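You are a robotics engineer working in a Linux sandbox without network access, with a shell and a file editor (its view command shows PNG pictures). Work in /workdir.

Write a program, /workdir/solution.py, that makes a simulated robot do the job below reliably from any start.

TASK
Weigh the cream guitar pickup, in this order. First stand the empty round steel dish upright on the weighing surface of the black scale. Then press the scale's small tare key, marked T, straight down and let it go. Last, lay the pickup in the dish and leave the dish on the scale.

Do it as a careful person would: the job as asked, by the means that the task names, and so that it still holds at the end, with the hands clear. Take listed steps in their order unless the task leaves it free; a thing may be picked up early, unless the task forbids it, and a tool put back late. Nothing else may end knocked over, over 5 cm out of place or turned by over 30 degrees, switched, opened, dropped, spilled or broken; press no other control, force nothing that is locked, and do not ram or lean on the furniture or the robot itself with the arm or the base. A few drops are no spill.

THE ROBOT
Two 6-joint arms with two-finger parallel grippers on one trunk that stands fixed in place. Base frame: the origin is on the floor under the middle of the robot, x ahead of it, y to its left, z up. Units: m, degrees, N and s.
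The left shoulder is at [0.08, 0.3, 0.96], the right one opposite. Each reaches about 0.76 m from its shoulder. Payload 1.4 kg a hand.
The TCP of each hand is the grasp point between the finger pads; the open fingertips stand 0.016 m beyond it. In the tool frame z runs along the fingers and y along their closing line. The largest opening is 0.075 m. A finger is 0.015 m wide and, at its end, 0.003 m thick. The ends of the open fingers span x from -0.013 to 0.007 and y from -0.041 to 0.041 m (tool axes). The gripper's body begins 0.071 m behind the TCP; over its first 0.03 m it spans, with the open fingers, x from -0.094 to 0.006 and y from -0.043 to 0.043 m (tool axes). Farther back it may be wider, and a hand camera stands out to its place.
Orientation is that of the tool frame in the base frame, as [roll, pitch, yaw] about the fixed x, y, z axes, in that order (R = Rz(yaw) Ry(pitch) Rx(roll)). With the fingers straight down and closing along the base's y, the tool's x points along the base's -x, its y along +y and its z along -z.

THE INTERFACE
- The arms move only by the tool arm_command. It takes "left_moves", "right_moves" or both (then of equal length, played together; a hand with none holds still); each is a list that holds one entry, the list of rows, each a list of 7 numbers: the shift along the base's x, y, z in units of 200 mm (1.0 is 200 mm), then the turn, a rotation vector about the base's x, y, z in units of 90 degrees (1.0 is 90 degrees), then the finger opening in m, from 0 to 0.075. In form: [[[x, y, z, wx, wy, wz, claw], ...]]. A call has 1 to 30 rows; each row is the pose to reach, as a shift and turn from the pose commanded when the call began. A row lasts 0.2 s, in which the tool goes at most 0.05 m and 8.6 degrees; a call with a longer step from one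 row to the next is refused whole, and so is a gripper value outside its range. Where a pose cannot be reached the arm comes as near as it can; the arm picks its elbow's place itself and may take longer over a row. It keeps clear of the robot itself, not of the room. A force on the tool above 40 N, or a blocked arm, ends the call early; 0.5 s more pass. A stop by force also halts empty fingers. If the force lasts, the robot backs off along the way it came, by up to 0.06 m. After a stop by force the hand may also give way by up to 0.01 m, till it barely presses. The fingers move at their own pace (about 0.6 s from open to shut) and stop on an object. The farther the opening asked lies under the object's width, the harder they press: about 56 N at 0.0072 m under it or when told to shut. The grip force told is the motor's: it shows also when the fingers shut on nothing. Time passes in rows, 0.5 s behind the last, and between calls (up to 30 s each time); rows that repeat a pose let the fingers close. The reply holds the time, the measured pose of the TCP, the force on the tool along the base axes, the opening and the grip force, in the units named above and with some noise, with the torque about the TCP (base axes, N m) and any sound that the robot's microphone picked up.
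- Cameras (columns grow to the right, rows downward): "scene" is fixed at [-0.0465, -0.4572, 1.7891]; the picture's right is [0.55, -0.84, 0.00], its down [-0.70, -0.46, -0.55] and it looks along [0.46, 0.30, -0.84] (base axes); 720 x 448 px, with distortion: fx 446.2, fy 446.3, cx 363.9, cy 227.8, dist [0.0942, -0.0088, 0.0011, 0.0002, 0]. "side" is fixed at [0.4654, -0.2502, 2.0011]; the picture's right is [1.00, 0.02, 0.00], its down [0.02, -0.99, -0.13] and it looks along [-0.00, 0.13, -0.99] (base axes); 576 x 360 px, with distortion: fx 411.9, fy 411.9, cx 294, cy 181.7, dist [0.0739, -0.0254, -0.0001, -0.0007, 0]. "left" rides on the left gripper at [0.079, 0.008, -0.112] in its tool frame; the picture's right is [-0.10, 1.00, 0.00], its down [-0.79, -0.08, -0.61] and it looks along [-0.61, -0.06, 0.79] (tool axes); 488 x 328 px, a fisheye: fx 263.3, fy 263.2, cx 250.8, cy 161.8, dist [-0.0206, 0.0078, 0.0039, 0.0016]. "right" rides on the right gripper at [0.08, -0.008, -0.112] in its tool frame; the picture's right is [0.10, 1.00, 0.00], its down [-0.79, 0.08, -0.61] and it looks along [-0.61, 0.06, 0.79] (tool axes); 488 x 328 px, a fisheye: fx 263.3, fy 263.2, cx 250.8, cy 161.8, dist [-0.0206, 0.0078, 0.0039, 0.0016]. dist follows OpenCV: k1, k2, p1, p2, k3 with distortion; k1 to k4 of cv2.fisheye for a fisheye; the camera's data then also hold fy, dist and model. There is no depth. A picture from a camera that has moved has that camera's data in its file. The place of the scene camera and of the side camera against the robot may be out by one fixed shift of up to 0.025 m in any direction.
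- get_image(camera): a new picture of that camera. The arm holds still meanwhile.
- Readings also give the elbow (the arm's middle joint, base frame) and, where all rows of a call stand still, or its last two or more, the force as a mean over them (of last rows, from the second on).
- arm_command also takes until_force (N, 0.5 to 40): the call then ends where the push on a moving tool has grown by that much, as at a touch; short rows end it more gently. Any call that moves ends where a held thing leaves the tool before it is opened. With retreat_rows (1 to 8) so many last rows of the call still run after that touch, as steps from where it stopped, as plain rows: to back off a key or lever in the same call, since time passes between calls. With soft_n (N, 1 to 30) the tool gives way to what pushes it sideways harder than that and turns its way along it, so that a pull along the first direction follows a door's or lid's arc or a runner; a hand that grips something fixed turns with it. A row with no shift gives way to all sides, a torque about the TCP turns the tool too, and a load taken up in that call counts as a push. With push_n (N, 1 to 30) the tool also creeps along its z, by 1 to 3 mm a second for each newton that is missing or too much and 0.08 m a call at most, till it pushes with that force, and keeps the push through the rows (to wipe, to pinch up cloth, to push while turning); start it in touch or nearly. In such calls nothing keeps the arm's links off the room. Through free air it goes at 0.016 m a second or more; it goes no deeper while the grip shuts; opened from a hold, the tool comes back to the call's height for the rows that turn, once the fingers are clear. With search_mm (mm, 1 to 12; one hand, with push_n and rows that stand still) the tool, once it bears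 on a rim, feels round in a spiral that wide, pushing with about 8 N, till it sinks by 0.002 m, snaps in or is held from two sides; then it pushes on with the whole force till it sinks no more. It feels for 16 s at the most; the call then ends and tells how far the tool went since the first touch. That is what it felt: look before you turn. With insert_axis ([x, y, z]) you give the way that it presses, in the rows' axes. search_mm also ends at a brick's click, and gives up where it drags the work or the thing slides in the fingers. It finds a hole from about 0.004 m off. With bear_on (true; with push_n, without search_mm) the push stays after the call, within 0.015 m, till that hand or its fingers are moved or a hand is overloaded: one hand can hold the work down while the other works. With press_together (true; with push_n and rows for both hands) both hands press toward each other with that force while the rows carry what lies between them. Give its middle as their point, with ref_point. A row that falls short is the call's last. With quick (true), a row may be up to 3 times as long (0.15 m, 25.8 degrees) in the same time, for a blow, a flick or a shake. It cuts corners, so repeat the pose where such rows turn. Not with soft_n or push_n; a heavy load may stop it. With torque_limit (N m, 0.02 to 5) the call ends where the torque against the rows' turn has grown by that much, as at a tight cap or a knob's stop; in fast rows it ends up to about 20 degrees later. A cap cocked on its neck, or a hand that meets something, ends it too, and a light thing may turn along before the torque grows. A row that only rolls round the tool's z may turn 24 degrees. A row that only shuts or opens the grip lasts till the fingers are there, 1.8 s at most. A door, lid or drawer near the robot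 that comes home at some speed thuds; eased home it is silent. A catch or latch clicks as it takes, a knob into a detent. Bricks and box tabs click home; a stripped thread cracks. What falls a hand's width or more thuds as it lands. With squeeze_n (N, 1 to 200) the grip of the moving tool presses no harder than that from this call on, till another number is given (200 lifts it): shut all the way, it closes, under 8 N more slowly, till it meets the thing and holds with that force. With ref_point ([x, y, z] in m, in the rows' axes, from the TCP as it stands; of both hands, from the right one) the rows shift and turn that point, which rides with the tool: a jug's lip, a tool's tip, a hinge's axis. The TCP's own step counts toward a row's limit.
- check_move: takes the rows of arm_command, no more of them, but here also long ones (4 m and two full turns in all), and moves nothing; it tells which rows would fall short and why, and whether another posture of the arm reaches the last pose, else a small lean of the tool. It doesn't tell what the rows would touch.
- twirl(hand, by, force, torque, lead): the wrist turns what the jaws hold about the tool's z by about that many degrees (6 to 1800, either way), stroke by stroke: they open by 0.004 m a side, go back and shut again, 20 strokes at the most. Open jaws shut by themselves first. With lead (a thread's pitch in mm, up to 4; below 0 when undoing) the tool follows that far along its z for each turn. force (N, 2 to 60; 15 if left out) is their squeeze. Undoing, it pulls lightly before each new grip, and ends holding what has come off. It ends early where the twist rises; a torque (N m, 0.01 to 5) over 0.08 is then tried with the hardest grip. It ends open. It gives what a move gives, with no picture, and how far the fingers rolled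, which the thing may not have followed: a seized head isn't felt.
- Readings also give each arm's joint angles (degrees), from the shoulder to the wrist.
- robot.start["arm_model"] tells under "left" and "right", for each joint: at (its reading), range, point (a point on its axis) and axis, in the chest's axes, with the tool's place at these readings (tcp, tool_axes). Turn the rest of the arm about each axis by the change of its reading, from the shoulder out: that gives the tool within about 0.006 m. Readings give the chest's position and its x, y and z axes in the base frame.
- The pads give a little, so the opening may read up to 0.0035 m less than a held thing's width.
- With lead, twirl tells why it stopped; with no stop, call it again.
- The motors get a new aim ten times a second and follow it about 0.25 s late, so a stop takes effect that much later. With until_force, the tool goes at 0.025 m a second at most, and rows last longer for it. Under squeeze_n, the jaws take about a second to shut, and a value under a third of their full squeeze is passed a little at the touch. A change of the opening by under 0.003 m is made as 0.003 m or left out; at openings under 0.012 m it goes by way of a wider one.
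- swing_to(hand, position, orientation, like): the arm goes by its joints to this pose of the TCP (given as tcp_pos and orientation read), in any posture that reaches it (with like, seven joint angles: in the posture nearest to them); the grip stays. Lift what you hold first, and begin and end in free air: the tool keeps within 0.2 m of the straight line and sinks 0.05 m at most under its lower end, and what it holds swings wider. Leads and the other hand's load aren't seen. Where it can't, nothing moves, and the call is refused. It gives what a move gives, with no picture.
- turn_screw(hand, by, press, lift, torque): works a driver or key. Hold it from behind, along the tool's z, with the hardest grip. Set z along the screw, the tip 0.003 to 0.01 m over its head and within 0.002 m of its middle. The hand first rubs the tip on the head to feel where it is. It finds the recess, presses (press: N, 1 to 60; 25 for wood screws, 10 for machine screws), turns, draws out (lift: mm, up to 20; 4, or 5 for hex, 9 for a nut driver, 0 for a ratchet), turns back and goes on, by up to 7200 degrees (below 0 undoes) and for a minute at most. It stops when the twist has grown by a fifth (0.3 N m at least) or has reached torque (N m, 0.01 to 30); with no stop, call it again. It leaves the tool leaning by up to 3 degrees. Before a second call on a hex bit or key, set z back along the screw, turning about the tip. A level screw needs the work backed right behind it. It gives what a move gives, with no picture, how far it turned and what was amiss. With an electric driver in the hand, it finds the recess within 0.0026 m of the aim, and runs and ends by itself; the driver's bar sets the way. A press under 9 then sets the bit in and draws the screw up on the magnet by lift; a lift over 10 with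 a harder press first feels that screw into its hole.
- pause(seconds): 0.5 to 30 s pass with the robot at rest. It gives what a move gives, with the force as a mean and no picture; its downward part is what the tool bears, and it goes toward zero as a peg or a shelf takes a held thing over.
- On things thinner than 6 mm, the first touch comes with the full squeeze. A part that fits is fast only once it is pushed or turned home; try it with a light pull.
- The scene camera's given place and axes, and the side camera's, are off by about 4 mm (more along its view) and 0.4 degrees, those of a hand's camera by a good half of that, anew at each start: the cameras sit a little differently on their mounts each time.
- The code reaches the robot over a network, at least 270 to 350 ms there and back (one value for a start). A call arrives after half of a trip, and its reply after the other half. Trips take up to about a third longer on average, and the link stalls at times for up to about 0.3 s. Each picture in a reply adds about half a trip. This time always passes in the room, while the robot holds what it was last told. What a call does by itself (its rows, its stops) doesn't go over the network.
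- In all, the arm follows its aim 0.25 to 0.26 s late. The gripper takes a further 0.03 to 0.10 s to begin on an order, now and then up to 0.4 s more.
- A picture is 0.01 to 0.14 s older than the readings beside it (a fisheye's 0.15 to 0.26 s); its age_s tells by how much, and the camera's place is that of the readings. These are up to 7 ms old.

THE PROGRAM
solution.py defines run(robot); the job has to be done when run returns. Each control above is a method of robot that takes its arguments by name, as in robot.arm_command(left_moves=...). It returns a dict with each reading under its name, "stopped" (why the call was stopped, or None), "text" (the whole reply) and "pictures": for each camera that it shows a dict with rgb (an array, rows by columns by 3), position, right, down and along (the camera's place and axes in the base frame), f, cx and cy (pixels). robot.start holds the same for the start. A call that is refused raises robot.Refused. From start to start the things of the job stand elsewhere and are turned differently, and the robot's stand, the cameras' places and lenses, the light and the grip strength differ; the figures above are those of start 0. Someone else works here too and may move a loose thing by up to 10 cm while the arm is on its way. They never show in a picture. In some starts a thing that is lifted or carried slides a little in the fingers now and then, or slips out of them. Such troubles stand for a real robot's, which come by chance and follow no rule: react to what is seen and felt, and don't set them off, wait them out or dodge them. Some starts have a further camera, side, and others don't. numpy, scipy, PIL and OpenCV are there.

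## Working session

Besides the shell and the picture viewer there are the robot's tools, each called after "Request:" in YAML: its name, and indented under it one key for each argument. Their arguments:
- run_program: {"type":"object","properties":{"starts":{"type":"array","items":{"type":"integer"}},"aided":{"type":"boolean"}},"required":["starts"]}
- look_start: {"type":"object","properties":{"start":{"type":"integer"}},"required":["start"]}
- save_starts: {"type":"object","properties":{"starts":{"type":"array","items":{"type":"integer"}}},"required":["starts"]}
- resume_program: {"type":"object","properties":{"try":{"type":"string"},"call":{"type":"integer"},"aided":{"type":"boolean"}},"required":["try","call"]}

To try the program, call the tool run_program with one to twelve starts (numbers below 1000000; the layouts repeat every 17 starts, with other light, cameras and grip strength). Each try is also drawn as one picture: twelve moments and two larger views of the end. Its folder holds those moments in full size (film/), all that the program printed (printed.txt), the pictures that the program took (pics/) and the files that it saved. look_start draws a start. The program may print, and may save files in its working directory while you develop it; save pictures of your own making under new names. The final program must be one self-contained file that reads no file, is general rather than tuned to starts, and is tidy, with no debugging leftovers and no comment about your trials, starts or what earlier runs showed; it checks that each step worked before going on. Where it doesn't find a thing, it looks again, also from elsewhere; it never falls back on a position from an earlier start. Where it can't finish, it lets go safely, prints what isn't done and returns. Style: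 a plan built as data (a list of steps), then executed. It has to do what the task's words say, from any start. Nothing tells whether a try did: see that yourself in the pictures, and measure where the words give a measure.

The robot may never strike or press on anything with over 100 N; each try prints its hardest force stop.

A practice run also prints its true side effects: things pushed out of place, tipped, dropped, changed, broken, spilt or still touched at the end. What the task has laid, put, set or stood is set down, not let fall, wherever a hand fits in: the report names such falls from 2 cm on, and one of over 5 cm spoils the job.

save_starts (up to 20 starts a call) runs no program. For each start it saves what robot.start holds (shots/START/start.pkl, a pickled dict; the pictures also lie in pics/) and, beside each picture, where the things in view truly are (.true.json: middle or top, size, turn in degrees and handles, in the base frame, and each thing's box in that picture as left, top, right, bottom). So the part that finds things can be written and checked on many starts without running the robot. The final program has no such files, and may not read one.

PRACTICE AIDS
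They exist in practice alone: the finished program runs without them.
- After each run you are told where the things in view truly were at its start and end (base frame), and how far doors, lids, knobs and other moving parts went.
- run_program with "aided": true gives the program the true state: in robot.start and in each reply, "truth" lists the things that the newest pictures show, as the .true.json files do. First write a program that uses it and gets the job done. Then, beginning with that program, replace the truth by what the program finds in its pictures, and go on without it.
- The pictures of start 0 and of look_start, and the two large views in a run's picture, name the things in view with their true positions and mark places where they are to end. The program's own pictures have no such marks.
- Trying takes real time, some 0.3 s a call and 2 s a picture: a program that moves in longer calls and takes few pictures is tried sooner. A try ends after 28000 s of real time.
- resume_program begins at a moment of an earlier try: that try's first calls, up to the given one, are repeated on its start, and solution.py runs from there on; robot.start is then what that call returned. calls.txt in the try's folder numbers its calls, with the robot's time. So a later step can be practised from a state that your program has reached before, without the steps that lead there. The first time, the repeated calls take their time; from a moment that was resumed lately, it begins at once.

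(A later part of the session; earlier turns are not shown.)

```bash
cd /workdir/dev; cat p5_room.py p6_eyes.py
```

```text
# ---------------------------------------------------------------- the bench and what stands on it

DISH_POINTS = np.vstack([ring(*circle, 16) for circle in (DISH_RIM, DISH_FLOOR, DISH_FOOT)])
PICKUP_POINTS = np.vstack([lattice([np.linspace(-1, 1, 5) * PICKUP_HALF[0], np.array([-1, 1]) * PICKUP_HALF[1],
                                    (0, PICKUP_HEIGHT)]), lattice([(-PICKUP_TABS, PICKUP_TABS), (0,), (0,)])])
SCALE_POINTS = lattice([np.array([-1, 1]) * half for half in SCALE_HALF] + [(0,)])


def scale_distance(points):
    return box_distance(points, np.append(SCALE_HALF, SCALE_HEIGHT))


def dish_distance(points):
    """Distance from the dish's wall."""
    section = np.stack([np.hypot(points[..., 0], points[..., 1]), points[..., 2]], -1) - DISH_FLOOR
    wall = DISH_WALL - DISH_FLOOR
    nearest = np.clip(section @ wall / (wall @ wall), 0, 1)[..., None] * wall
    return np.linalg.norm(section - nearest, axis=-1)


def pickup_distance(points):
    return box_distance(points, np.append(PICKUP_HALF, PICKUP_HEIGHT))


# A way to pinch the pickup: the yaw of the closing line from across it, the share of the usual deviations allowed,
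# how far the fingertips may stay short of its middle, and their height.
Pinch = namedtuple("Pinch", "grip yaw freedom backs height")
ACROSS = Pinch(BY_SIDES, 0, 1.0, (0, 0.007, 0.014), 0.004)
LENGTHWISE = Pinch(BY_ENDS, 90, 0.4, (0.002, 0.006, 0.01), 0.006)
PINCHES_ON_SIDE = (Pinch(BY_FACES, 0, 1.5, (-0.007, 0, 0.007), 0.014),
                   LENGTHWISE._replace(backs=(-0.005, -0.002), height=0.024))  # above the tabs
PINCHES_ON_BACK = ACROSS, LENGTHWISE._replace(backs=(0.018,))  # beside the tabs

# mark: the point to look at; play: how far its pose may be off at a second look, as a shift and a rotation vector
Thing = namedtuple("Thing", "finder least_score points distance mark play pinches", defaults=[None])
THINGS = {
    "scale": Thing(SCALE, 0.6, SCALE_POINTS, scale_distance, 0.6 * DISPLAY_MIDDLE, [0.006, 0.006, 0, 0, 0, 2]),
    "dish": Thing(DISH, 0.43, DISH_POINTS, dish_distance, ORIGIN, [0.004, 0.004, 0.002, 0.7, 0.7, 0]),
    "pickup": Thing(PICKUP, 0.55, PICKUP_POINTS, pickup_distance, ORIGIN, [0.004, 0.004, 0, 0, 0, 3],
                    (ACROSS, LENGTHWISE)),
}
ON_SIDE, ON_BACK = (THINGS["pickup"]._replace(finder=PickupBlock(roll), least_score=0.65, pinches=pinches)
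                    for roll, pinches in ((90, PINCHES_ON_SIDE), (180, PINCHES_ON_BACK)))
LENIENCE = 0.8  # this share of the least score is enough where a thing is known to be
GRAZING_PLAY = [0.002, 0.002, 0.002, 0, 0, 1]  # of the pickup, seen from just above
HANGING_PLAY = [0.001, 0.001, 0.003, 4, 4, 1]  # of the dish about the fingers that pinch it


class Room:
    """Where the things are believed to be. What lies behind them is unknown, so the hand keeps out of there."""

    def __init__(self):
        self.bench = BENCH_HEIGHT
        self.things, self.poses = dict(THINGS), {}
        self.seen = set()  # the things that a picture has shown since they were last disturbed
        self.released = {}  # where things have left the fingers
        self.depth = NEAR_DEPTH  # how far ahead the bench is known to be free

    def put(self, name, pose):
        """Record a thing that a picture shows."""
        self.poses[name] = pose
        self.seen.add(name)

    def free_up_to(self, name):
        """The bench is free as far back as a loose thing stands on it."""
        pose = self.poses[name]
        if name != "scale" and pose.p[2] < self.bench + SCALE_HEIGHT / 4:
            self.depth = max(self.depth, pose.carry(THINGS[name].points)[:, 0].max())

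    def in_dish(self, point):
        return "dish" in self.poses and flat_distance(point, self.poses["dish"].p) < DISH_FLOOR[0]

    def support(self, name, point):
        """The height at which a thing would stand at this place."""
        if name == "pickup" and self.in_dish(point):
            return self.poses["dish"].p[2] + DISH_INSIDE
        on_scale = "scale" in self.poses and box_distance(self.poses["scale"].local(point), SCALE_HALF) < 0
        return self.bench + SCALE_HEIGHT * on_scale

    def room_ahead(self, points):
        room = self.depth - points[..., 0]
        if "scale" in self.poses:
            room = np.maximum(room, -box_distance(self.poses["scale"].local(points), SCALE_HALF + 0.02))
        return room

    def crowding(self, points, margins, ignore):
        """0 where all points keep their margins, 1 where one touches something."""
        distances = [THINGS[name].distance(pose.local(points))
                     for name, pose in self.poses.items() if name not in ignore]
        distances += [points[..., 2] - self.bench, self.room_ahead(points) + margins]
        return np.maximum(1 - np.min(distances, axis=0) / margins, 0).max(-1)


# ---------------------------------------------------------------- choosing poses

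def leaning(tilt=0.0, side=0.0, roll=0.0):
    """Fingers down, rolled about themselves, then leant sideways and tilted toward +x."""
    return turn(Y_AXIS, -tilt) @ turn(X_AXIS, side) @ turn(UP, roll) @ FINGERS_DOWN


def tip_at(point, R):
    """Tool poses with the fingertips at a point."""
    return Pose(point - apply(R, FINGERTIP), R)


def raised(poses, height):
    """Poses drawn back, half upward and half along the fingers, till they are that much higher."""
    way = UP - poses.R[..., 2]
    return poses.shifted(way * height / way[..., 2:])


class Planner:
    """Picks tool poses from candidates. A strain of 0 is comfortable; from 1 on a pose is impossible."""

    def __init__(self, arm, room):
        self.arm, self.room = arm, room

    def strain(self, poses, opening, margin, ignore=(), load=None):
        """How near poses come to the arm's limits or to things; load is the points of a held thing."""
        joints, spare = self.arm.solve(poses)
        strain = np.maximum(1 - spare / 5, 0)
        able = strain < 1
        hand = hand_points(opening) if load is None else np.vstack([hand_points(opening), load])
        wrist = self.arm.chain.forward(joints[able] * [1, 1, 1, 1, 1, 0]).carry(lattice(WRIST))
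        margins = margin + 0.04 * np.linalg.norm(np.vstack([hand, lattice(WRIST)]), axis=-1)
        points = np.concatenate([poses.take(able).carry(hand), wrist], axis=-2)
        strain[able] = np.hypot(strain[able], self.room.crowding(points, margins, ignore))
        return strain

    def approach_strain(self, poses, *args):
        """The worst strain on the way down to poses."""
        strain = self.strain(poses, *args)
        for share in (1, 0.6, 0.3):
            able = strain < 1
            strain[able] = np.maximum(strain[able], self.strain(raised(poses.take(able), share * HOVER), *args))
        return strain

    @staticmethod
    def cost(strain, dislike=0.0):
        return np.where(strain < 0.8, 8 * strain ** 2 + dislike, np.inf)

    @staticmethod
    def best(poses, costs):
        return poses.take(costs.argmin()), costs.min()

    @staticmethod
    def feasible(choice, what):
        """The pose of a (pose, cost) pair, if it can be taken at all."""
        if np.isinf(choice[1]):
            raise Trouble(f"there is no way to {what}")
        return choice[0]

    def facing(self, point):
        return turn(UP, self.arm.chain.bearing(point))

    def travel(self, goal, ignore=(), load=None):
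        """Go to a pose by the joints, arched as much as is needed to stay clear."""
        arm = self.arm
        start, end = arm.wanted, arm.solve(goal)[0]
        direct = arm.calibration.tool(start + SHARES * (end - start), arm.calibration.state)
        arches = np.array([0, 0.02, 0.04, 0.07])
        ways = [raised(direct, arch * np.sin(np.pi * SHARES)) for arch in arches]
        strains = [np.mean(self.strain(way, arm.opening, 0.025, ignore, load) ** 4) ** 0.25 for way in ways]
        step, trim = (0.025, np.zeros(6)) if load is None else (0.015, arm.trim)
        arm.follow(ways[np.argmin(strains + arches)], step, trim)

    def waiting_pose(self):
        return Pose(WAITING_PLACE, self.facing(WAITING_PLACE) @ leaning(15))

    def viewpoint(self, target, roll):
        """The best tool pose, rolled about as asked, from which the target shows clear of the fingers; its cost."""
        tilt, side, rolls, distance, short = grid(range(0, 50, 5), (-20, -10, 0, 10, 20),
                                                  roll + np.arange(-45, 46, 15), (0.23, 0.26), (0, 0.05, 0.12))
        facing, mount = self.facing(target), self.arm.calibration.given_mount
        R = facing @ leaning(tilt, side, rolls)
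        sight = mount.R @ unit([0, -0.33, 1])
        poses = Pose(target - short[:, None] * facing[:, 0] - apply(R, mount.p + distance[:, None] * sight), R)
        dislike = 3 * (1 + apply(R, sight)[:, 2]) + np.abs(rolls - roll) / 60 + np.abs(side) / 100 + short * 30
        return self.best(poses, self.cost(self.strain(poses, WIDE_OPEN, 0.03), dislike))

    def dish_hand(self, dish, hold):
        """The best tool pose for the dish to be at a pose with this hold, turned any way and tipped a bit; its cost."""
        yaw, tip = grid(range(-90, 91, 10), (0, 4, 8, 12))
        tipped = Pose(hold.p, turn(Y_AXIS, -tip) @ hold.R)
        poses = dish @ standing(0, 0, 0, self.arm.chain.bearing(dish.p) - dish.yaw + yaw) @ tipped
        strain = self.approach_strain(poses, BY_WALL.opening, 0.006, ["dish"])
        return self.best(poses, self.cost(strain, np.abs(yaw) / 90 + (tip / 6) ** 2))

    def dish_grasp(self, dish, goal):
        """A pinch of the dish's wall that serves both where it stands and where it is to go; its cost."""
        wall = np.array([-DISH_WALL[0], 0, DISH_WALL[1]]) + 0.007 * leaning(DISH_FLARE)[:, 2]
        choices = []
        for roll, lean in zip(*grid((-90, 90), (10, 20, 28, 35, 42))):
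            hold = Pose(wall, turn(Y_AXIS, -DISH_FLARE) @ turn(UP, roll) @ leaning(lean))
            (grasp, here), (_, there) = self.dish_hand(dish, hold), self.dish_hand(goal, hold)
            choices.append((grasp, here + there + abs(lean - 20) / 40))
        return min(choices, key=lambda choice: choice[1])

    def key_hand(self, key):
        """The best tool pose that sets the tip of the shut fingers on the key; its cost."""
        tilt, roll = grid(range(14, 45, 3), range(-45, 46, 15))
        poses = tip_at(key, self.facing(key) @ turn(UP, roll) @ leaning(tilt))
        strain = self.approach_strain(poses, 0, 0.008, ["scale"])
        return self.best(poses, self.cost(strain, tilt / 20 + np.abs(roll) / 60))

    def pickup_hand(self, dish, hold, grip):
        """The best tool pose for the pickup to lie in the dish with this hold; its cost."""
        ahead, aside, yaw, tip = grid((-0.018, -0.012, -0.006, 0, 0.006), (-0.008, 0, 0.008), range(-90, 91, 15),
                                      (-3, 0, 3, 6, 9))
        facing = self.facing(dish.p)
        lift = DISH_INSIDE + PICKUP_TABS * np.abs(np.sin(np.radians(tip)))
        away = standing(0, 0, 0, angle_about(UP, hold.R[:, 2], X_AXIS)) @ hold
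        poses = Pose(dish.p + np.stack([ahead, aside, lift], -1) @ facing.T,
                     facing @ turn(UP, yaw) @ turn(Y_AXIS, -tip)) @ away
        strain = self.approach_strain(poses, min(grip.most_gap + 0.007, WIDE_OPEN), 0.004, ["pickup"])
        dislike = np.hypot(ahead, aside) / 0.015 + np.abs(yaw) / 120 + np.abs(tip) / 6
        return self.best(poses, self.cost(strain, dislike))

    def pickup_grasp(self, pickup, dish):
        """A pinch of the pickup that serves both where it lies and in the dish; its cost and its grip."""
        choices = []
        for grip, yaw, freedom, backs, height in self.room.things["pickup"].pinches:
            flip, skew, cant = grid((0, 180), *(np.linspace(-most, most, 5) * freedom for most in (16, 10)))
            lift = UP * (height + grip.opening / 2 * np.abs(np.sin(np.radians(cant))))[:, None]
            frames = pickup @ Pose(lift, turn(UP, yaw + flip + skew) @ turn(X_AXIS, cant))
            awkward = ((skew / 10) ** 2 + (cant / 6) ** 2) / freedom + 1 - freedom
            for lean, back in zip(*grid((10, 20, 28, 34, 40, 44, 47), backs)):
                hold = tip_at(-back * X_AXIS, leaning(lean))
                strain = self.approach_strain(frames @ hold, grip.opening, 0.002, ["pickup"])
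                dislike = awkward + abs(back) / 0.015 + abs(lean - 20) / 30
                grasp, cost = self.best(frames @ hold, self.cost(strain, dislike))
                if cost < min((choice[1] for choice in choices), default=np.inf):
                    cost += self.pickup_hand(dish, pickup.inverse() @ grasp, grip)[1]
                choices.append((grasp, cost, grip))
        return min(choices, key=lambda choice: choice[1])


# ---------------------------------------------------------------- finding things

def within_reach(pose):
    return box_distance(pose.p - BENCH_MIDDLE, BENCH_HALF) < 0


class Eyes:
    """Finds things with the cameras and keeps the room's record of them."""

    def __init__(self, robot, arm, room, planner):
        self.robot, self.arm, self.room, self.planner = robot, arm, room, planner
        self.fixed_views = {name: View(picture) for name, picture in robot.start["pictures"].items()
                            if name in FIXED_CAMERAS}
        self.roll = 0  # of the hand about its fingers, which sets the side that the camera looks from
        self.scale_seen = False  # in the newest view
        self.shows_weight = None  # on the display in the newest view; None where it could not be read
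        arm.calibration.learn_mount(View(robot.start["pictures"][HAND]), arm.gap)

    def start_afresh(self):
        """Drop all that was learnt from the scale, since a wrong match would spoil every later one."""
        self.arm.calibration.forget(Calibration.JOINTS, 0)
        self.arm.calibration.forget(Calibration.SCALE, [0, 0, BENCH_HEIGHT, 0])
        self.room.poses.pop("scale", None)
        self.room.bench = BENCH_HEIGHT

    def picture(self, camera):
        return self.robot.get_image(camera=camera)["pictures"][camera]

    def view(self):
        """What the hand's camera shows past the fingers."""
        view = View(self.picture(HAND), self.arm.camera)
        for part in hand_parts(self.arm.gap):
            view.hide(self.arm.pose.carry(part))
        return view

    def look(self):
        """A view that also improves the calibration if it shows the scale."""
        self.arm.calibration.forget(Calibration.SLACK, 0)
        view = self.view()
        self.scale_seen, self.shows_weight = False, None
        if "scale" in self.room.poses:
            self.sight_scale(view, self.room.poses["scale"].at(DISPLAY_MIDDLE), 0.03)
        return view

    def past_dish(self, view):
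        """The view without the dish, which hides and mirrors other things."""
        past = copy.deepcopy(view)
        if "dish" in self.room.poses:
            past.hide(self.room.poses["dish"].carry(DISH_POINTS))
        return past

    def sight_scale(self, view, middle, half):
        """Measure the scale if its display shows within a square round a point."""
        calibration, room, past = self.arm.calibration, self.room, self.past_dish(view)
        if "scale" in room.poses:
            hits = [hit for pattern in (SCALE, LADEN_SCALE) for hit in pattern.find(past, middle, half, room.bench)]
            hits.append(refine(LADEN_SCALE, past, room.poses["scale"], THINGS["scale"].play))
        else:  # before the calibration, the camera may be well above or below where it is read
            hits = [hit for z in room.bench + np.linspace(-0.04, 0.04, 5) for hit in SCALE.find(past, middle, half, z)]
        for score, guess in best_first(hit for hit in hits if within_reach(hit[1]))[:3]:
            if score > THINGS["scale"].least_score and calibration.learn_scale(past, self.arm.joints, guess):
                scale = calibration.scale(calibration.state)
                room.bench, view.pose = scale.p[2], self.arm.camera
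                room.put("scale", scale)
                self.scale_seen, self.shows_weight = True, display_shows_weight(view, scale)
                return

    def hits(self, name, finder, view, near, half):
        """(score, pose) of the likely places within a square round a point, on whatever would bear the thing there."""
        room = self.room
        levels = {room.support(name, point) for point in area(near, half, half / 3, 0).reshape(-1, 3)}
        return [hit for z in levels for hit in finder.find(view, near, half, z) if room.support(name, hit[1].p) == z]

    def choose(self, name, hits):
        """The pose of the best hit that is good enough, else None."""
        room = self.room
        for score, pose in best_first(hits):
            known = name in room.seen and flat_distance(pose.p, room.poses[name].p) < 0.015
            if within_reach(pose) and score > room.things[name].least_score * (LENIENCE if known else 1):
                return pose
        return None

    def tumbled_pickup(self, view, near, half, postures, rival=0):
        """The pickup's pose if it lies within the square in one of these ways; the room notes which."""
        past = self.past_dish(view)
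        past.hide(self.room.poses["scale"].carry(DISPLAY_EDGES.points))  # the display may pass for brass
        for score, pose, thing in best_first((*hit, thing) for thing in postures
                                             for hit in self.hits("pickup", thing.finder, past, near, half)):
            if within_reach(pose) and score > max(thing.least_score, rival):
                self.room.things["pickup"] = thing
                return pose
        return None

    def spot(self, name, view, near, half):
        """The pose of a thing if the view shows it within a square round a point, else None."""
        room = self.room
        if name == "scale":
            if not self.scale_seen:
                self.sight_scale(view, near, half + 0.03)
            return room.poses["scale"] if self.scale_seen else None
        room.things[name] = THINGS[name]
        pose = self.choose(name, self.hits(name, THINGS[name].finder, view, near, half))
        if name not in room.released:
            return pose
        if name == "dish":
            return pose or self.choose(name, DISH.find_fallen(view, room.released[name], 0.06, room.bench))
        if pose:  # its face on edge may pass for its top
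            return self.tumbled_pickup(view, pose.p, 0.04, [ON_SIDE], PICKUP.score(view, pose)) or pose
        return self.tumbled_pickup(view, near, half, [ON_SIDE, ON_BACK])

    def measure(self, name, view, expected, play=None, pivot=ORIGIN):
        """The exact pose of a thing that should be at about the expected one."""
        thing = self.room.things[name]
        score, pose = refine(thing.finder, view, expected, play or thing.play, pivot)
        if score < LENIENCE * thing.least_score:
            self.room.seen.discard(name)
            raise Trouble(f"the {name} is not where it was")
        return pose

    def suggestions(self, name):
        """Places that the fixed cameras suggest; those that they agree on come first."""
        thing = THINGS[name]
        hits = [(score / thing.least_score, pose.at(thing.mark)) for view in self.fixed_views.values()
                for score, pose in thing.finder.find(view, BENCH_MIDDLE, BENCH_HALF[1], self.room.bench)
                if within_reach(pose)]
        rated = [(sum(other ** 4 for other, at in hits if flat_distance(at, place) < 0.06), place)
                 for _, place in hits]
        places = []
        for _, place in best_first(rated):
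            if all(flat_distance(place, earlier) > 0.06 for earlier in places):
                places.append(place)
        return places[:3]

    def places(self, name):
        """Where to look for a thing: where it was, where the fixed cameras suggest, then all over the bench."""
        if name in self.room.poses:
            yield self.room.poses[name].at(THINGS[name].mark)
        else:
            yield from self.suggestions(name)[:1]
        self.planner.travel(self.planner.waiting_pose())
        self.fixed_views = {camera: View(self.picture(camera)) for camera in self.fixed_views}
        yield from self.suggestions(name)
        for y in np.linspace(-0.75, 0.75, 5) * BENCH_HALF[1]:
            yield BENCH_MIDDLE + y * Y_AXIS

    def look_at(self, place, roll):
        """A view of a place, or None if the hand cannot get to see it."""
        pose, cost = self.planner.viewpoint(np.append(place[:2], self.room.support("pickup", place)), roll)
        if np.isinf(cost):
            return None
        self.arm.opening = WIDE_OPEN
        self.planner.travel(pose)
        return self.look()

    def change_side(self):
        self.roll = wrapped(self.roll + 40, 120)

    def sight(self, name, place):
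        """Look for a thing round a place, and again if it lies off to a side; returns its pose or None."""
        for _ in range(3):
            view = self.look_at(place, self.roll)
            pose = view and self.spot(name, view, place, 0.13)
            if pose is None:
                break
            self.room.put(name, pose)
            aimed, place = place, pose.at(THINGS[name].mark)
            if flat_distance(aimed, place) < 0.05:
                self.room.free_up_to(name)
                return pose
        self.room.seen.discard(name)
        self.change_side()
        return None

    def search(self, name):
        """Look for a thing in one place after another; tells whether it was found."""
        return any(self.sight(name, place) for place in self.places(name))

    def locate(self, name):
        if not self.search(name):
            raise Trouble(f"the {name} is nowhere to be seen")
        return self.room.poses[name]
```

```bash
cd /workdir/dev; cat p7_steps.py; cat debug.py; cat hook_slip.py; cat brief.sh
```

```text
# ---------------------------------------------------------------- the job

# hold: the tool's pose on the thing; refuge: the tool's pose for putting it down if something goes wrong
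Load = namedtuple("Load", "grip hold refuge")


class Job:
    """The steps of the job, the checks that they are done, and the handling that they share."""

    def __init__(self, robot):
        self.arm, self.room = Arm(robot), Room()
        self.planner = Planner(self.arm, self.room)
        self.eyes = Eyes(robot, self.arm, self.room, self.planner)
        self.load = None
        self.placed = set()  # the things that the hand has set down, and not lost, since it last took them
        self.calibrated = self.tared = False

    def approach(self, grip, grasp):
        """Bring the open fingers round a thing; another look on the way corrects the grasp."""
        arm, poses, name = self.arm, self.room.poses, grip.name
        hold = poses[name].inverse() @ grasp
        arm.opening = grip.opening
        self.planner.travel(raised(grasp, HOVER))
        poses[name] = self.eyes.measure(name, self.eyes.look(), poses[name])
        self.room.seen.discard(name)
        arm.settle(raised(poses[name] @ hold, JUST_ABOVE))
        if not (self.straddle(hold) if grip is BY_ENDS else self.descend(poses[name] @ hold)):
            raise Trouble(f"the fingers do not get round the {name}")

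    def descend(self, grasp):
        """Go down to a grasp; tells whether the fingers got there."""
        return self.arm.settle(grasp, tries=1, most=0.009) < 0.006

    def straddle(self, hold):
        """The pickup's ends leave little room: centre the fingers by sight, and again if one comes down on its top."""
        arm, poses = self.arm, self.room.poses
        tool, finder = arm.goal, self.room.things["pickup"].finder
        for _ in range(3):
            top = refine(finder, self.eyes.view(), poses["pickup"], GRAZING_PLAY)[1].at(UP * PICKUP_HEIGHT)
            poses["pickup"] = poses["pickup"].shifted(tool.R[:, 1] * np.clip(tool.local(top)[1], -0.003, 0.003))
            arm.settle(raised(poses["pickup"] @ hold, JUST_ABOVE))
            if self.descend(poses["pickup"] @ hold):
                return True
            tool = arm.pose
        return False

    def holding(self):
        return self.load.grip.least_gap < self.arm.gap < self.load.grip.most_gap

    def check_grip(self):
        if not self.holding():
            raise Trouble(f"the fingers do not hold the {self.load.grip.name}")

    def take(self, grip, grasp):
        """Grip a thing with this tool pose and lift it."""
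        arm, room, name = self.arm, self.room, grip.name
        self.approach(grip, grasp)
        self.load = Load(grip, room.poses[name].inverse() @ arm.pose, arm.pose)
        self.placed.discard(name)
        arm.grip(0.0)
        self.check_grip()
        lifted = raised(arm.pose, max(room.bench + CARRY - room.poses[name].p[2], 0.02))
        arm.move(lifted, trim=arm.trim_for(lifted, UP * grip.weight))
        arm.settle(lifted, 0.004)
        self.check_grip()

    def set_down(self, rest):
        """Lower the load till its support bears it, with the tool at about this pose, and let go."""
        arm = self.arm
        arm.move(raised(rest, 0.008), 0.006)
        arm.move(rest, 0.003, np.zeros(6))
        for _ in range(6):
            if not arm.lower(0.004):
                break
        self.check_grip()
        self.placed.add(self.load.grip.name)
        self.let_go()

    def let_go(self):
        arm, room, (grip, hold, _) = self.arm, self.room, self.load
        thing = arm.pose @ hold.inverse()
        room.poses[grip.name] = standing(*thing.p[:2], room.support(grip.name, thing.p), thing.yaw)
        room.released[grip.name] = thing.p
        self.load = None
        arm.relax()
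        arm.grip(min(arm.gap + grip.release, WIDE_OPEN))
        self.back_off()

    def back_off(self):
        self.arm.relax()
        self.arm.move(raised(self.arm.goal, HOVER))

    def recover(self):
        """After a trouble: put back what the hand still holds, get the fingers clear, and take a new point of view."""
        self.eyes.change_side()
        if self.load is None:
            if self.arm.pose.p[2] < self.room.bench + 0.08:
                self.back_off()
        elif self.holding():
            self.arm.move(raised(self.load.refuge, CARRY))
            self.set_down(self.load.refuge)
        else:
            self.let_go()

    def dish_hold(self):
        """Measure how the dish hangs in the fingers; the dish's x is taken to point away from them."""
        self.check_grip()
        tool, hold = self.arm.pose, self.load.hold
        hold = self.eyes.measure("dish", self.eyes.view(), tool @ hold.inverse(), HANGING_PLAY, hold.p).inverse() @ tool
        self.load = self.load._replace(hold=standing(0, 0, 0, angle_about(UP, -hold.p, X_AXIS)) @ hold)
        return self.load.hold

    def survey(self):
        """Find the scale, calibrate the arm on it from three sides, and see whether the pickup is in the way."""
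        arm = self.arm
        self.eyes.start_afresh()
        arm.move(arm.goal.shifted(UP * max(BENCH_HEIGHT + 0.095 - arm.goal.p[2], 0)), 0.025)
        self.planner.travel(self.planner.waiting_pose())
        scale = self.eyes.locate("scale")
        for roll in (-70, 70):
            self.eyes.look_at(scale.at(THINGS["scale"].mark), roll)
            if not self.eyes.scale_seen:
                scale = self.eyes.locate("scale")
        self.eyes.search("pickup")  # for now the dish may hide it
        self.calibrated = True

    def move_dish(self):
        arm, planner = self.arm, self.planner
        dish = self.eyes.locate("dish")
        if self.dish_on_scale():
            return
        self.tared = self.tared and self.pickup_in_dish()
        goal = standing(*self.room.poses["scale"].at(PAN_MIDDLE), 0)
        self.take(BY_WALL, planner.feasible(planner.dish_grasp(dish, goal), "take the dish"))
        hold = self.dish_hold()
        rest = planner.feasible(planner.dish_hand(goal, hold), "set the dish down")
        above = rest.shifted(UP * (CARRY - SCALE_HEIGHT))
        arm.follow(between(arm.goal @ hold.inverse(), above @ hold.inverse()) @ hold, 0.015)
        self.load = self.load._replace(refuge=rest)
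        arm.settle(above, 0.004)
        self.set_down(planner.feasible(planner.dish_hand(goal, self.dish_hold()), "set the dish down"))
        self.eyes.locate("dish")

    def press_key(self):
        arm, room, planner, eyes = self.arm, self.room, self.planner, self.eyes
        eyes.locate("scale")
        if not self.dish_on_scale():
            return
        press = planner.feasible(planner.key_hand(room.poses["scale"].at(KEY_TOP)), "reach the key")
        arm.opening = 0.0
        planner.travel(raised(press, HOVER))
        arm.settle(press.shifted(UP * 0.025))
        eyes.look()
        if not eyes.scale_seen:
            raise Trouble("the scale is not where it was")
        press = tip_at(room.poses["scale"].at(KEY_TOP), press.R)
        arm.settle(press.shifted(UP * 0.015))
        arm.settle(press.shifted(UP * 0.008))
        for _ in range(7):
            arm.lower(0.004)
            clicked = "click" in arm.reading["text"]
            if clicked:
                break
        trim = arm.trim
        arm.move(arm.goal, trim=trim + arm.trim_for(press, -UP * KEY_FORCE))
        arm.move(press.shifted(UP * 0.025), trim=trim)
        eyes.locate("scale")
        self.tared = clicked if eyes.shows_weight is None else not eyes.shows_weight

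    def find_pickup(self):
        """A pickup that has tumbled in the shiny dish cannot be made out; it stays there if the display shows it."""
        eyes, last = self.eyes, self.room.poses.get("pickup")
        if "pickup" in self.room.released and self.room.in_dish(last.p):
            if any(eyes.sight("pickup", last.p) for _ in range(2)):
                return
            eyes.locate("scale")
            if eyes.shows_weight:
                self.room.put("pickup", last)
                self.placed.add("pickup")
                return
        eyes.locate("pickup")

    def move_pickup(self):
        planner, room = self.planner, self.room
        self.find_pickup()
        if self.pickup_laid():
            return
        *choice, grip = planner.pickup_grasp(room.poses["pickup"], room.poses["dish"])
        self.take(grip, planner.feasible(choice, "take the pickup"))
        hold = self.load.hold
        rest = planner.feasible(planner.pickup_hand(room.poses["dish"], hold, grip), "lay the pickup down")
        planner.travel(raised(rest, HOVER), ["pickup"], hold.inverse().carry(PICKUP_POINTS))
        self.arm.settle(raised(rest, HOVER), 0.004)
        expected = room.poses["dish"]
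        rest = rest.shifted(self.eyes.measure("dish", self.eyes.view(), expected).p - expected.p)
        self.arm.settle(raised(rest, 0.02), 0.003)
        self.set_down(rest)
        self.eyes.locate("dish")
        self.find_pickup()

    def withdraw(self):
        self.planner.travel(self.planner.waiting_pose())

    def surveyed(self):
        return self.calibrated

    def dish_on_scale(self):
        room, dish = self.room, self.room.poses.get("dish")
        return "dish" in room.seen & self.placed and flat_distance(dish.p, room.poses["scale"].at(PAN_MIDDLE)) < 0.02

    def scale_tared(self):
        return self.tared

    def pickup_in_dish(self):
        room, pickup = self.room, self.room.poses.get("pickup")
        return "pickup" in room.seen and room.in_dish(pickup.p) and pickup.p[2] > room.poses["dish"].p[2]

    def pickup_laid(self):
        return "pickup" in self.placed and self.pickup_in_dish()

    def hand_clear(self):
        return flat_distance(self.arm.pose.p, WAITING_PLACE) < 0.04


Step = namedtuple("Step", "name act done tries")
PLAN = [
    Step("survey the bench", Job.survey, Job.surveyed, 3),
    Step("stand the dish on the scale", Job.move_dish, Job.dish_on_scale, 8),
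    Step("press the tare key", Job.press_key, Job.scale_tared, 5),
    Step("lay the pickup in the dish", Job.move_pickup, Job.pickup_laid, 8),
    Step("take the hand away", Job.withdraw, Job.hand_clear, 3),
]


def attempt(job, name, action, tries=1):
    """Carry out an action; tells whether that went without trouble within so many tries."""
    for _ in range(tries):
        try:
            action(job)
            return True
        except Trouble as trouble:
            print(f"Trying to {name}: {trouble}.")
    return False


def run(robot):
    """Always work on the first step that is not done, so that one which has come undone is done again."""
    job = Job(robot)
    tries = dict.fromkeys(PLAN, 0)
    while left := [step for step in PLAN if not step.done(job)]:
        step = left[0]
        if tries[step] == step.tries:
            attempt(job, "take the hand away", Job.withdraw)
            print("Not done:", "; ".join(step.name for step in PLAN if not step.done(job)))
            return
        tries[step] += 1
        if not attempt(job, step.name, step.act):
            attempt(job, "get clear", Job.recover, 3)
    print("Done: the pickup lies in the dish on the tared scale.")


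# ======== development logging (not part of the final program)
import functools, pickle as _pickle, traceback as _tb, time as _time
_LOG, _REC = open("dbg.txt", "w"), []
np.set_printoptions(linewidth=220, suppress=True, precision=1)
_TRUTH, _CMD = {}, []
def _say(*a):
    print(*a, file=_LOG, flush=True)
def _mm(v):
    return np.round(np.asarray(v) * 1e3, 1)
class _Robot:
    def __init__(self, robot):
        self._r, self.start, self.Refused, self.n = robot, robot.start, robot.Refused, 0
        self._truth(robot.start)
    def _truth(self, reply):
        for o in reply.get("truth") or []:
            _TRUTH[o["name"]] = o
    def __getattr__(self, name):
        def call(**kw):
            self.n += 1
            reply = getattr(self._r, name)(**kw)
            self._truth(reply)
            return reply
        return call
def _wrap(cls, name, after):
    f = getattr(cls, name, None)
    if f is None: return
    @functools.wraps(f)
    def g(self, *a, **k):
        out = f(self, *a, **k)
        after(self, out, *a, **k)
        return out
    setattr(cls, name, g)
def _cmd(arm, out, rows, **k):
    r = arm.reading
    _CMD.append(dict(n=arm.robot.n, rows=np.array(rows), k=k, read=tuple(arm.read_pose), joints=r["right_joint angles"], F=r["right_ft_force"], T=r["right_ft_torque"], gap=r["right_finger_gap"], stopped=r["stopped"], t=r["time"]))
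    extra = [l for l in r["text"].split("\n") if not l.startswith(("left_", "right_", "right joints", "left joints", "chest", "time", "truth")) and l.strip()]
    _say(f"  #{arm.robot.n} t{r['time']:.0f} n{len(rows)} g{_mm(arm.goal.p)} e{_mm(arm.pose.p - arm.goal.p)} a{apart(arm.pose, arm.goal)[1]:.1f} F{np.array(r['right_ft_force'])} gap {r['right_finger_gap']*1e3:.1f}/{r['right_grasp_force']:.0f}", k or "", r["stopped"] or "", " ".join(extra)[:200])
def _settle(arm, out, goal, *a, **k):
    _say(f" settle {out*1e3:.1f} trim {arm.trim} q {arm.joints}")
_NAMES = {"dish": "steel parts dish", "pickup": "cream humbucker pickup", "scale": "bench scale"}
def _err(name, pose, room):
    t, pan = _TRUTH.get(_NAMES[name]), _TRUTH.get("bench scale pan")
    if t is None or pan is None or "scale" not in room.poses: return ""
    mid = pose.at(UP * {"dish": .021, "pickup": .009, "scale": .009}[name])
    return f"ERR {_mm(room.poses['scale'].local(mid) - PAN_MIDDLE + pan['top'] - t['centre'])} yaw {wrapped(pose.yaw - room.poses['scale'].yaw - t.get('yaw', 0), 180):.1f} true tilt {t.get('tilt')}"
def _look(eyes, view, *a, **k):
    c = eyes.arm.calibration
    _say(f"LOOK #{eyes.robot.n} scale_seen {eyes.scale_seen} weight {eyes.shows_weight} q {c.state[:6]} scale {_mm(c.state[12:15])} {c.state[15]:.1f} slack {_mm(c.state[16:19])}")
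    _REC.pop(); _view(eyes, view)
def _view(eyes, view):
    c = eyes.arm.calibration
    _REC.append(dict(n=eyes.robot.n, picture=eyes._last, joints=eyes.arm.joints, state=c.state.copy(), camera=tuple(view.pose), tool=tuple(eyes.arm.pose), gap=eyes.arm.gap, truth=copy.deepcopy(_TRUTH), things={k: tuple(v) for k, v in eyes.room.poses.items()}))
def _picture(eyes, out, camera):
    eyes._last = out
def _posture(name, room):
    return {id(t): n for t, n in zip((ON_SIDE, ON_BACK), ("SIDE", "BACK"))}.get(id(room.things[name]), "")
def _spot(eyes, pose, name, view, *a, **k):
    if pose is None: return _say(f"SPOT {name} None")
    _say(f"SPOT {name} {_mm(pose.p)} {pose.yaw:.1f} score {float(eyes.room.things[name].finder.score(view, pose)):.2f}", _posture(name, eyes.room), _err(name, pose, eyes.room))
def _near(eyes, out, name, view, pose, *a):
    _say(f"MEASURE #{eyes.robot.n} {name} score {float(eyes.room.things[name].finder.score(view, out)):.2f} {_mm(out.p)} tilt {out.tilt:.1f} vs expected {_mm(out.p - pose.p)} {to_rotvec(out.R @ pose.R.T)}", _err(name, out, eyes.room))
_wrap(Arm, "command", _cmd); _wrap(Arm, "settle", _settle)
_wrap(Eyes, "picture", _picture); _wrap(Eyes, "look", _look); _wrap(Eyes, "spot", _spot); _wrap(Eyes, "measure", _near); _wrap(Eyes, "view", _view)
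_wrap(Planner, "pickup_grasp", lambda p, out, *a, **k: _say(f"GRASP cost {out[1]:.1f} {out[2]}"))
def _enter(name):
    f = getattr(Job, name)
    @functools.wraps(f)
    def g(self, *a, **k):
        _say(f"== {name}")
        try:
            out = f(self, *a, **k)
        except Trouble as e:
            _say(f"== {name} TROUBLE {e}"); raise
        if isinstance(out, (bool, np.bool_)): _say(f"== {name} -> {out}")
        return out
    setattr(Job, name, g)
for _n in "approach take set_down let_go recover survey move_dish press_key move_pickup withdraw".split():
    _enter(_n)
PLAN = [s._replace(act=getattr(Job, s.act.__name__)) for s in PLAN]
_run = run
def run(robot):
    try:
        _run(_Robot(robot))
    except Exception:
        _say(_tb.format_exc()); print("CRASH", _tb.format_exc()[-300:])
    finally:
        _pickle.dump(_REC, open("looks.pkl", "wb"))
        _pickle.dump((_CMD, {k: v for k, v in robot.start.items() if k != "pictures"}), open("cmds.pkl", "wb"))
_refine = refine
def refine(finder, view, expected, play, pivot=ORIGIN):
    s, p = _refine(finder, view, expected, play, pivot)
    if play is GRAZING_PLAY:
        _say(f"GRAZE score {s:.2f} shift in camera axes {_mm((p.p - expected.p) @ view.pose.R)}")
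    return s, p


# ======== development only: let go of the pickup at random places late on its way to the dish
_JOB, _DONE = [], []
_init = Job.__init__
def _init2(self, robot):
    _init(self, robot); _JOB.append(self)
Job.__init__ = _init2
_follow = Arm.follow
_rng = np.random.default_rng()
_travel = Planner.travel
_ON = []
def _travel2(pl, goal, ignore=(), load=None):
    _ON[:] = [1] * (load is not None)
    try: return _travel(pl, goal, ignore, load)
    finally: _ON.clear()
Planner.travel = _travel2
def _follow2(arm, poses, step=0.025, trim=None):
    job = _JOB[0]
    if _ON and len(_DONE) < _N:
        _ON.clear(); _DONE.append(1)
        mids = (poses @ job.load.hold.inverse()).p
        d = flat_distance(mids, job.room.poses["dish"].p)
        k = max(np.abs(d - _rng.uniform(*_RANGE)).argmin(), 1)
        _say(f"DROP at {_mm(mids[k])} from the dish's middle {d[k]*1e3:.0f} over the bench {(mids[k][2]-job.room.bench)*1e3:.0f}")
        _follow(arm, poses.take(slice(0, k + 1)), step, trim)
        arm.grip(min(arm.gap + 0.008, WIDE_OPEN)); arm.grip(0.0)
        _say(f"DROP gap {arm.gap*1e3:.1f}")
        raise Trouble("dropped")
    return _follow(arm, poses, step, trim)
Arm.follow = _follow2
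#!/bin/bash
# brief.sh RUNGLOB [from-pattern]
for r in /workdir/runs/$1; do echo "--- $(basename $r)"; awk -v p="${2:-.}" '$0~p{f=1} f' $r/dbg.txt | grep -E "^(SPOT|MEASURE|DROP|GRASP|GRAZE|Traceback|  File|[A-Za-z]*Error)|^== (survey|move_dish|press_key|move_pickup) TROUBLE" | grep -v "SPOT scale" | sed -E 's/ vs expected.*ERR/ ERR/; s/ yaw -?[0-9.]+//; s/Grip\(name=.pickup., //; s/, least_gap.*//' | cut -c1-130; done
```

```bash
cd /workdir/dev; cat lib.py; ls /workdir/runs | grep ^034; ./brief.sh "034_*186*" "DROP at"; ./brief.sh "034_*184*" "DROP at"
```

```text
import pickle,sys,os,glob,time
HERE=os.path.dirname(os.path.abspath(__file__))
exec(''.join(open(f'{HERE}/{f}').read() for f in ('p1_head.py','p2_vision.py','p3_calibration.py','p4_arm.py','p5_room.py','p6_eyes.py')))
from sheet import sheet
np.set_printoptions(linewidth=220,suppress=True,precision=2)
def looks(run):
    d=glob.glob(f'/workdir/runs/{run}')[0]
    return pickle.load(open(d+'/looks.pkl','rb'))
def view_of(L,hide=True):
    v=View(L['picture'],Pose(*L['camera']))
    if hide:
        for part in hand_parts(L['gap']): v.hide(Pose(*L['tool']).carry(part))
    return v
def true_pose(L,name):
    t=L['truth'].get({'dish':'steel parts dish','pickup':'cream humbucker pickup'}[name]); pan=L['truth'].get('bench scale pan')
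    if t is None or 'scale' not in L['things']: return None
    return standing(*Pose(*L['things']['scale']).at(np.array(t['centre'])+PAN_MIDDLE-pan['top']-UP*{'dish':.021,'pickup':.009}[name]),t['yaw']+Pose(*L['things']['scale']).yaw)
def show(L,k=1.,dots=True):
    im=cv2.resize(L['picture']['rgb'][...,::-1],None,fx=k,fy=k,interpolation=cv2.INTER_CUBIC); v=view_of(L)
    if dots:
        for name,p in L['things'].items():
            pts=THINGS[name].points if name!='scale' else np.vstack([OUTLINE_EDGES.points[::3],KEY_TOP])
            for u in v.project(Pose(*p).carry(pts)):
                if np.abs(u).max()<2000: cv2.circle(im,tuple(((u+.5)*k).astype(int).tolist()),1,(0,255,0),-1)
    cv2.putText(im,f"#{L['n']}",(5,15),0,.5,(0,255,255),1); return im
if __name__=='__main__':
    Ls=looks(sys.argv[1]); ns=[int(a) for a in sys.argv[4:]]
    sheet([show(L,float(sys.argv[3])) for L in Ls if not ns or L['n'] in ns],'/workdir/view/s.png',int(sys.argv[2]))
034_start184
034_start185
034_start186
034_start187
--- 034_start186
DROP at [ 656.4 -107.1  991.1] from the dish's middle 97 over the bench 88
DROP gap 0.0
== move_pickup TROUBLE dropped
SPOT pickup None
SPOT pickup None
SPOT pickup None
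SPOT pickup None
SPOT pickup [ 507.  -615.2  902.7] -170.6 score 0.69 BACK ERR [-170.8 -490.8  -11. ] true tilt 17
SPOT pickup None
SPOT pickup None
SPOT pickup None
SPOT pickup [ 693.1 -133.9  901.8] -4.3 score 0.68 BACK ERR [ 20.8 -12.  -11. ] true tilt 17
SPOT pickup [ 688.1 -128.2  901.8] 99.6 score 0.46  ERR [ 15.9  -6.2 -11. ] true tilt 17
GRASP cost inf opening=0.058
== move_pickup TROUBLE there is no way to take the pickup
SPOT pickup None
SPOT pickup None
SPOT pickup None
SPOT pickup None
SPOT pickup None
SPOT pickup None
SPOT pickup [ 684.  -138.3  900.9] 34.0 score 0.65 BACK ERR [ 10.5 -15.9 -11. ] true tilt 17
SPOT pickup None
SPOT pickup None
SPOT pickup None
== move_pickup TROUBLE the pickup is nowhere to be seen
SPOT pickup None
SPOT pickup None
SPOT pickup None
SPOT pickup None
SPOT pickup [ 510.  -616.5  900.5] -170.3 score 0.69 BACK ERR [-166.8 -493.5  -11. ] true tilt 17
SPOT pickup None
SPOT pickup None
SPOT pickup None
SPOT pickup [ 682.6 -135.   900.1] -4.7 score 0.67 BACK ERR [  8.7 -12.7 -11. ] true tilt 17
SPOT pickup [ 687.  -127.9  900.1] 119.0 score 0.55  ERR [ 13.1  -5.7 -11. ] true tilt 17
GRASP cost 7.7 opening=0.075
== move_pickup TROUBLE the pickup is not where it was
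SPOT pickup None
SPOT pickup None
SPOT pickup None
SPOT pickup None
SPOT pickup None
SPOT pickup None
SPOT pickup [ 684.9 -138.3  900.4] 34.2 score 0.66 BACK ERR [ 11.1 -15.6 -11. ] true tilt 17
SPOT pickup None
SPOT pickup None
SPOT pickup None
== move_pickup TROUBLE the pickup is nowhere to be seen
SPOT pickup None
SPOT pickup None
SPOT pickup None
SPOT pickup None
SPOT pickup [ 493.2 -635.1  900.2] 97.9 score 0.78 BACK ERR [-183.  -511.9  -11. ] true tilt 17
SPOT pickup None
SPOT pickup None
SPOT pickup None
SPOT pickup [ 694.2 -135.8  900. ] -4.6 score 0.66 BACK ERR [ 20.3 -13.3 -11. ] true tilt 17
SPOT pickup [ 689.  -129.3  900. ] 99.8 score 0.47  ERR [ 15.1  -6.9 -11. ] true tilt 17
GRASP cost inf opening=0.058
== move_pickup TROUBLE there is no way to take the pickup
SPOT pickup None
SPOT pickup None
SPOT pickup None
SPOT pickup None
SPOT pickup None
SPOT pickup None
SPOT pickup [ 695.8 -130.7  899.8] -139.6 score 0.66 BACK ERR [ 21.7  -7.9 -11. ] true tilt 17
SPOT pickup None
SPOT pickup None
SPOT pickup None
== move_pickup TROUBLE the pickup is nowhere to be seen
SPOT pickup None
SPOT pickup [ 685.8 -124.6  899.5] -78.2 score 0.65 BACK ERR [ 11.6  -2.3 -11. ] true tilt 17
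GRASP cost inf opening=0.058
== move_pickup TROUBLE there is no way to take the pickup
--- 034_start184
DROP at [ 584.6 -169.9  995. ] from the dish's middle 103 over the bench 96
DROP gap 0.0
== move_pickup TROUBLE dropped
SPOT pickup [ 490.6 -188.7  898.2] 150.3 score 0.89  ERR [ 0.9 -2.   0. ] true tilt 0
SPOT pickup [ 490.5 -188.1  898.2] 149.5 score 0.91  ERR [ 0.9 -1.4  0. ] true tilt 0
GRASP cost 1.0 opening=0.058
MEASURE #76 pickup score 0.88 [ 491.1 -190.1  898.2] tilt 0.0 ERR [ 1.5 -2.8 -1.4] true tilt 0
DROP at [ 536.  -108.8  999.7] from the dish's middle 73 over the bench 100
DROP gap 0.0
== move_pickup TROUBLE dropped
SPOT pickup None
SPOT pickup None
SPOT pickup None
SPOT pickup [ 632.9 -621.   899.4] -65.9 score 0.79 BACK ERR [ 119.8 -479.9  -28. ] true tilt 96
SPOT pickup [ 751.4 -622.   899.4] 152.1 score 0.73 SIDE ERR [ 238.2 -480.2  -28. ] true tilt 96
SPOT pickup [ 705.1 -638.1  899.4] -141.5 score 0.71 SIDE ERR [ 192.  -496.6  -28. ] true tilt 96
GRASP cost inf opening=0.05
== move_pickup TROUBLE there is no way to take the pickup
SPOT pickup [ 734.5 -638.3  899.4] -61.2 score 0.66 SIDE ERR [ 221.5 -496.7  -28. ] true tilt 96
GRASP cost inf opening=0.05
== move_pickup TROUBLE there is no way to take the pickup
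SPOT pickup None
SPOT pickup [ 508.6 -140.2  917.4] -17.8 score 0.73 SIDE ERR [ -7.3   0.1 -10. ] true tilt 96
SPOT pickup None
SPOT pickup None
SPOT pickup None
SPOT pickup [ 508.5 -619.3  899.4] -168.6 score 0.68 BACK ERR [  -5.1 -478.8  -28. ] true tilt 96
SPOT pickup None
SPOT pickup None
SPOT pickup None
SPOT pickup None
SPOT pickup None
== move_pickup TROUBLE the pickup is nowhere to be seen
SPOT pickup None
SPOT pickup None
SPOT pickup None
SPOT pickup None
SPOT pickup [ 583.2 -628.1  899.6] -47.7 score 0.67 BACK ERR [  69.2 -488.   -28. ] true tilt 96
SPOT pickup None
SPOT pickup None
SPOT pickup None
SPOT pickup None
SPOT pickup None
== move_pickup TROUBLE the pickup is nowhere to be seen
SPOT pickup None
SPOT pickup None
SPOT pickup None
SPOT pickup None
SPOT pickup None
SPOT pickup None
SPOT pickup None
SPOT pickup None
SPOT pickup None
== move_pickup TROUBLE the pickup is nowhere to be seen
SPOT pickup None
SPOT pickup [ 522.4 -125.1  918.1] 162.4 score 0.46 SIDE ERR [  6.2  14.5 -10. ] true tilt 96
SPOT pickup None
SPOT pickup None
SPOT pickup None
SPOT pickup [ 502.8 -620.   900.2] 10.7 score 0.68 BACK ERR [ -12.7 -480.3  -28. ] true tilt 96
SPOT pickup None
SPOT pickup None
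SPOT pickup None
SPOT pickup None
SPOT pickup None
== move_pickup TROUBLE the pickup is nowhere to be seen
```

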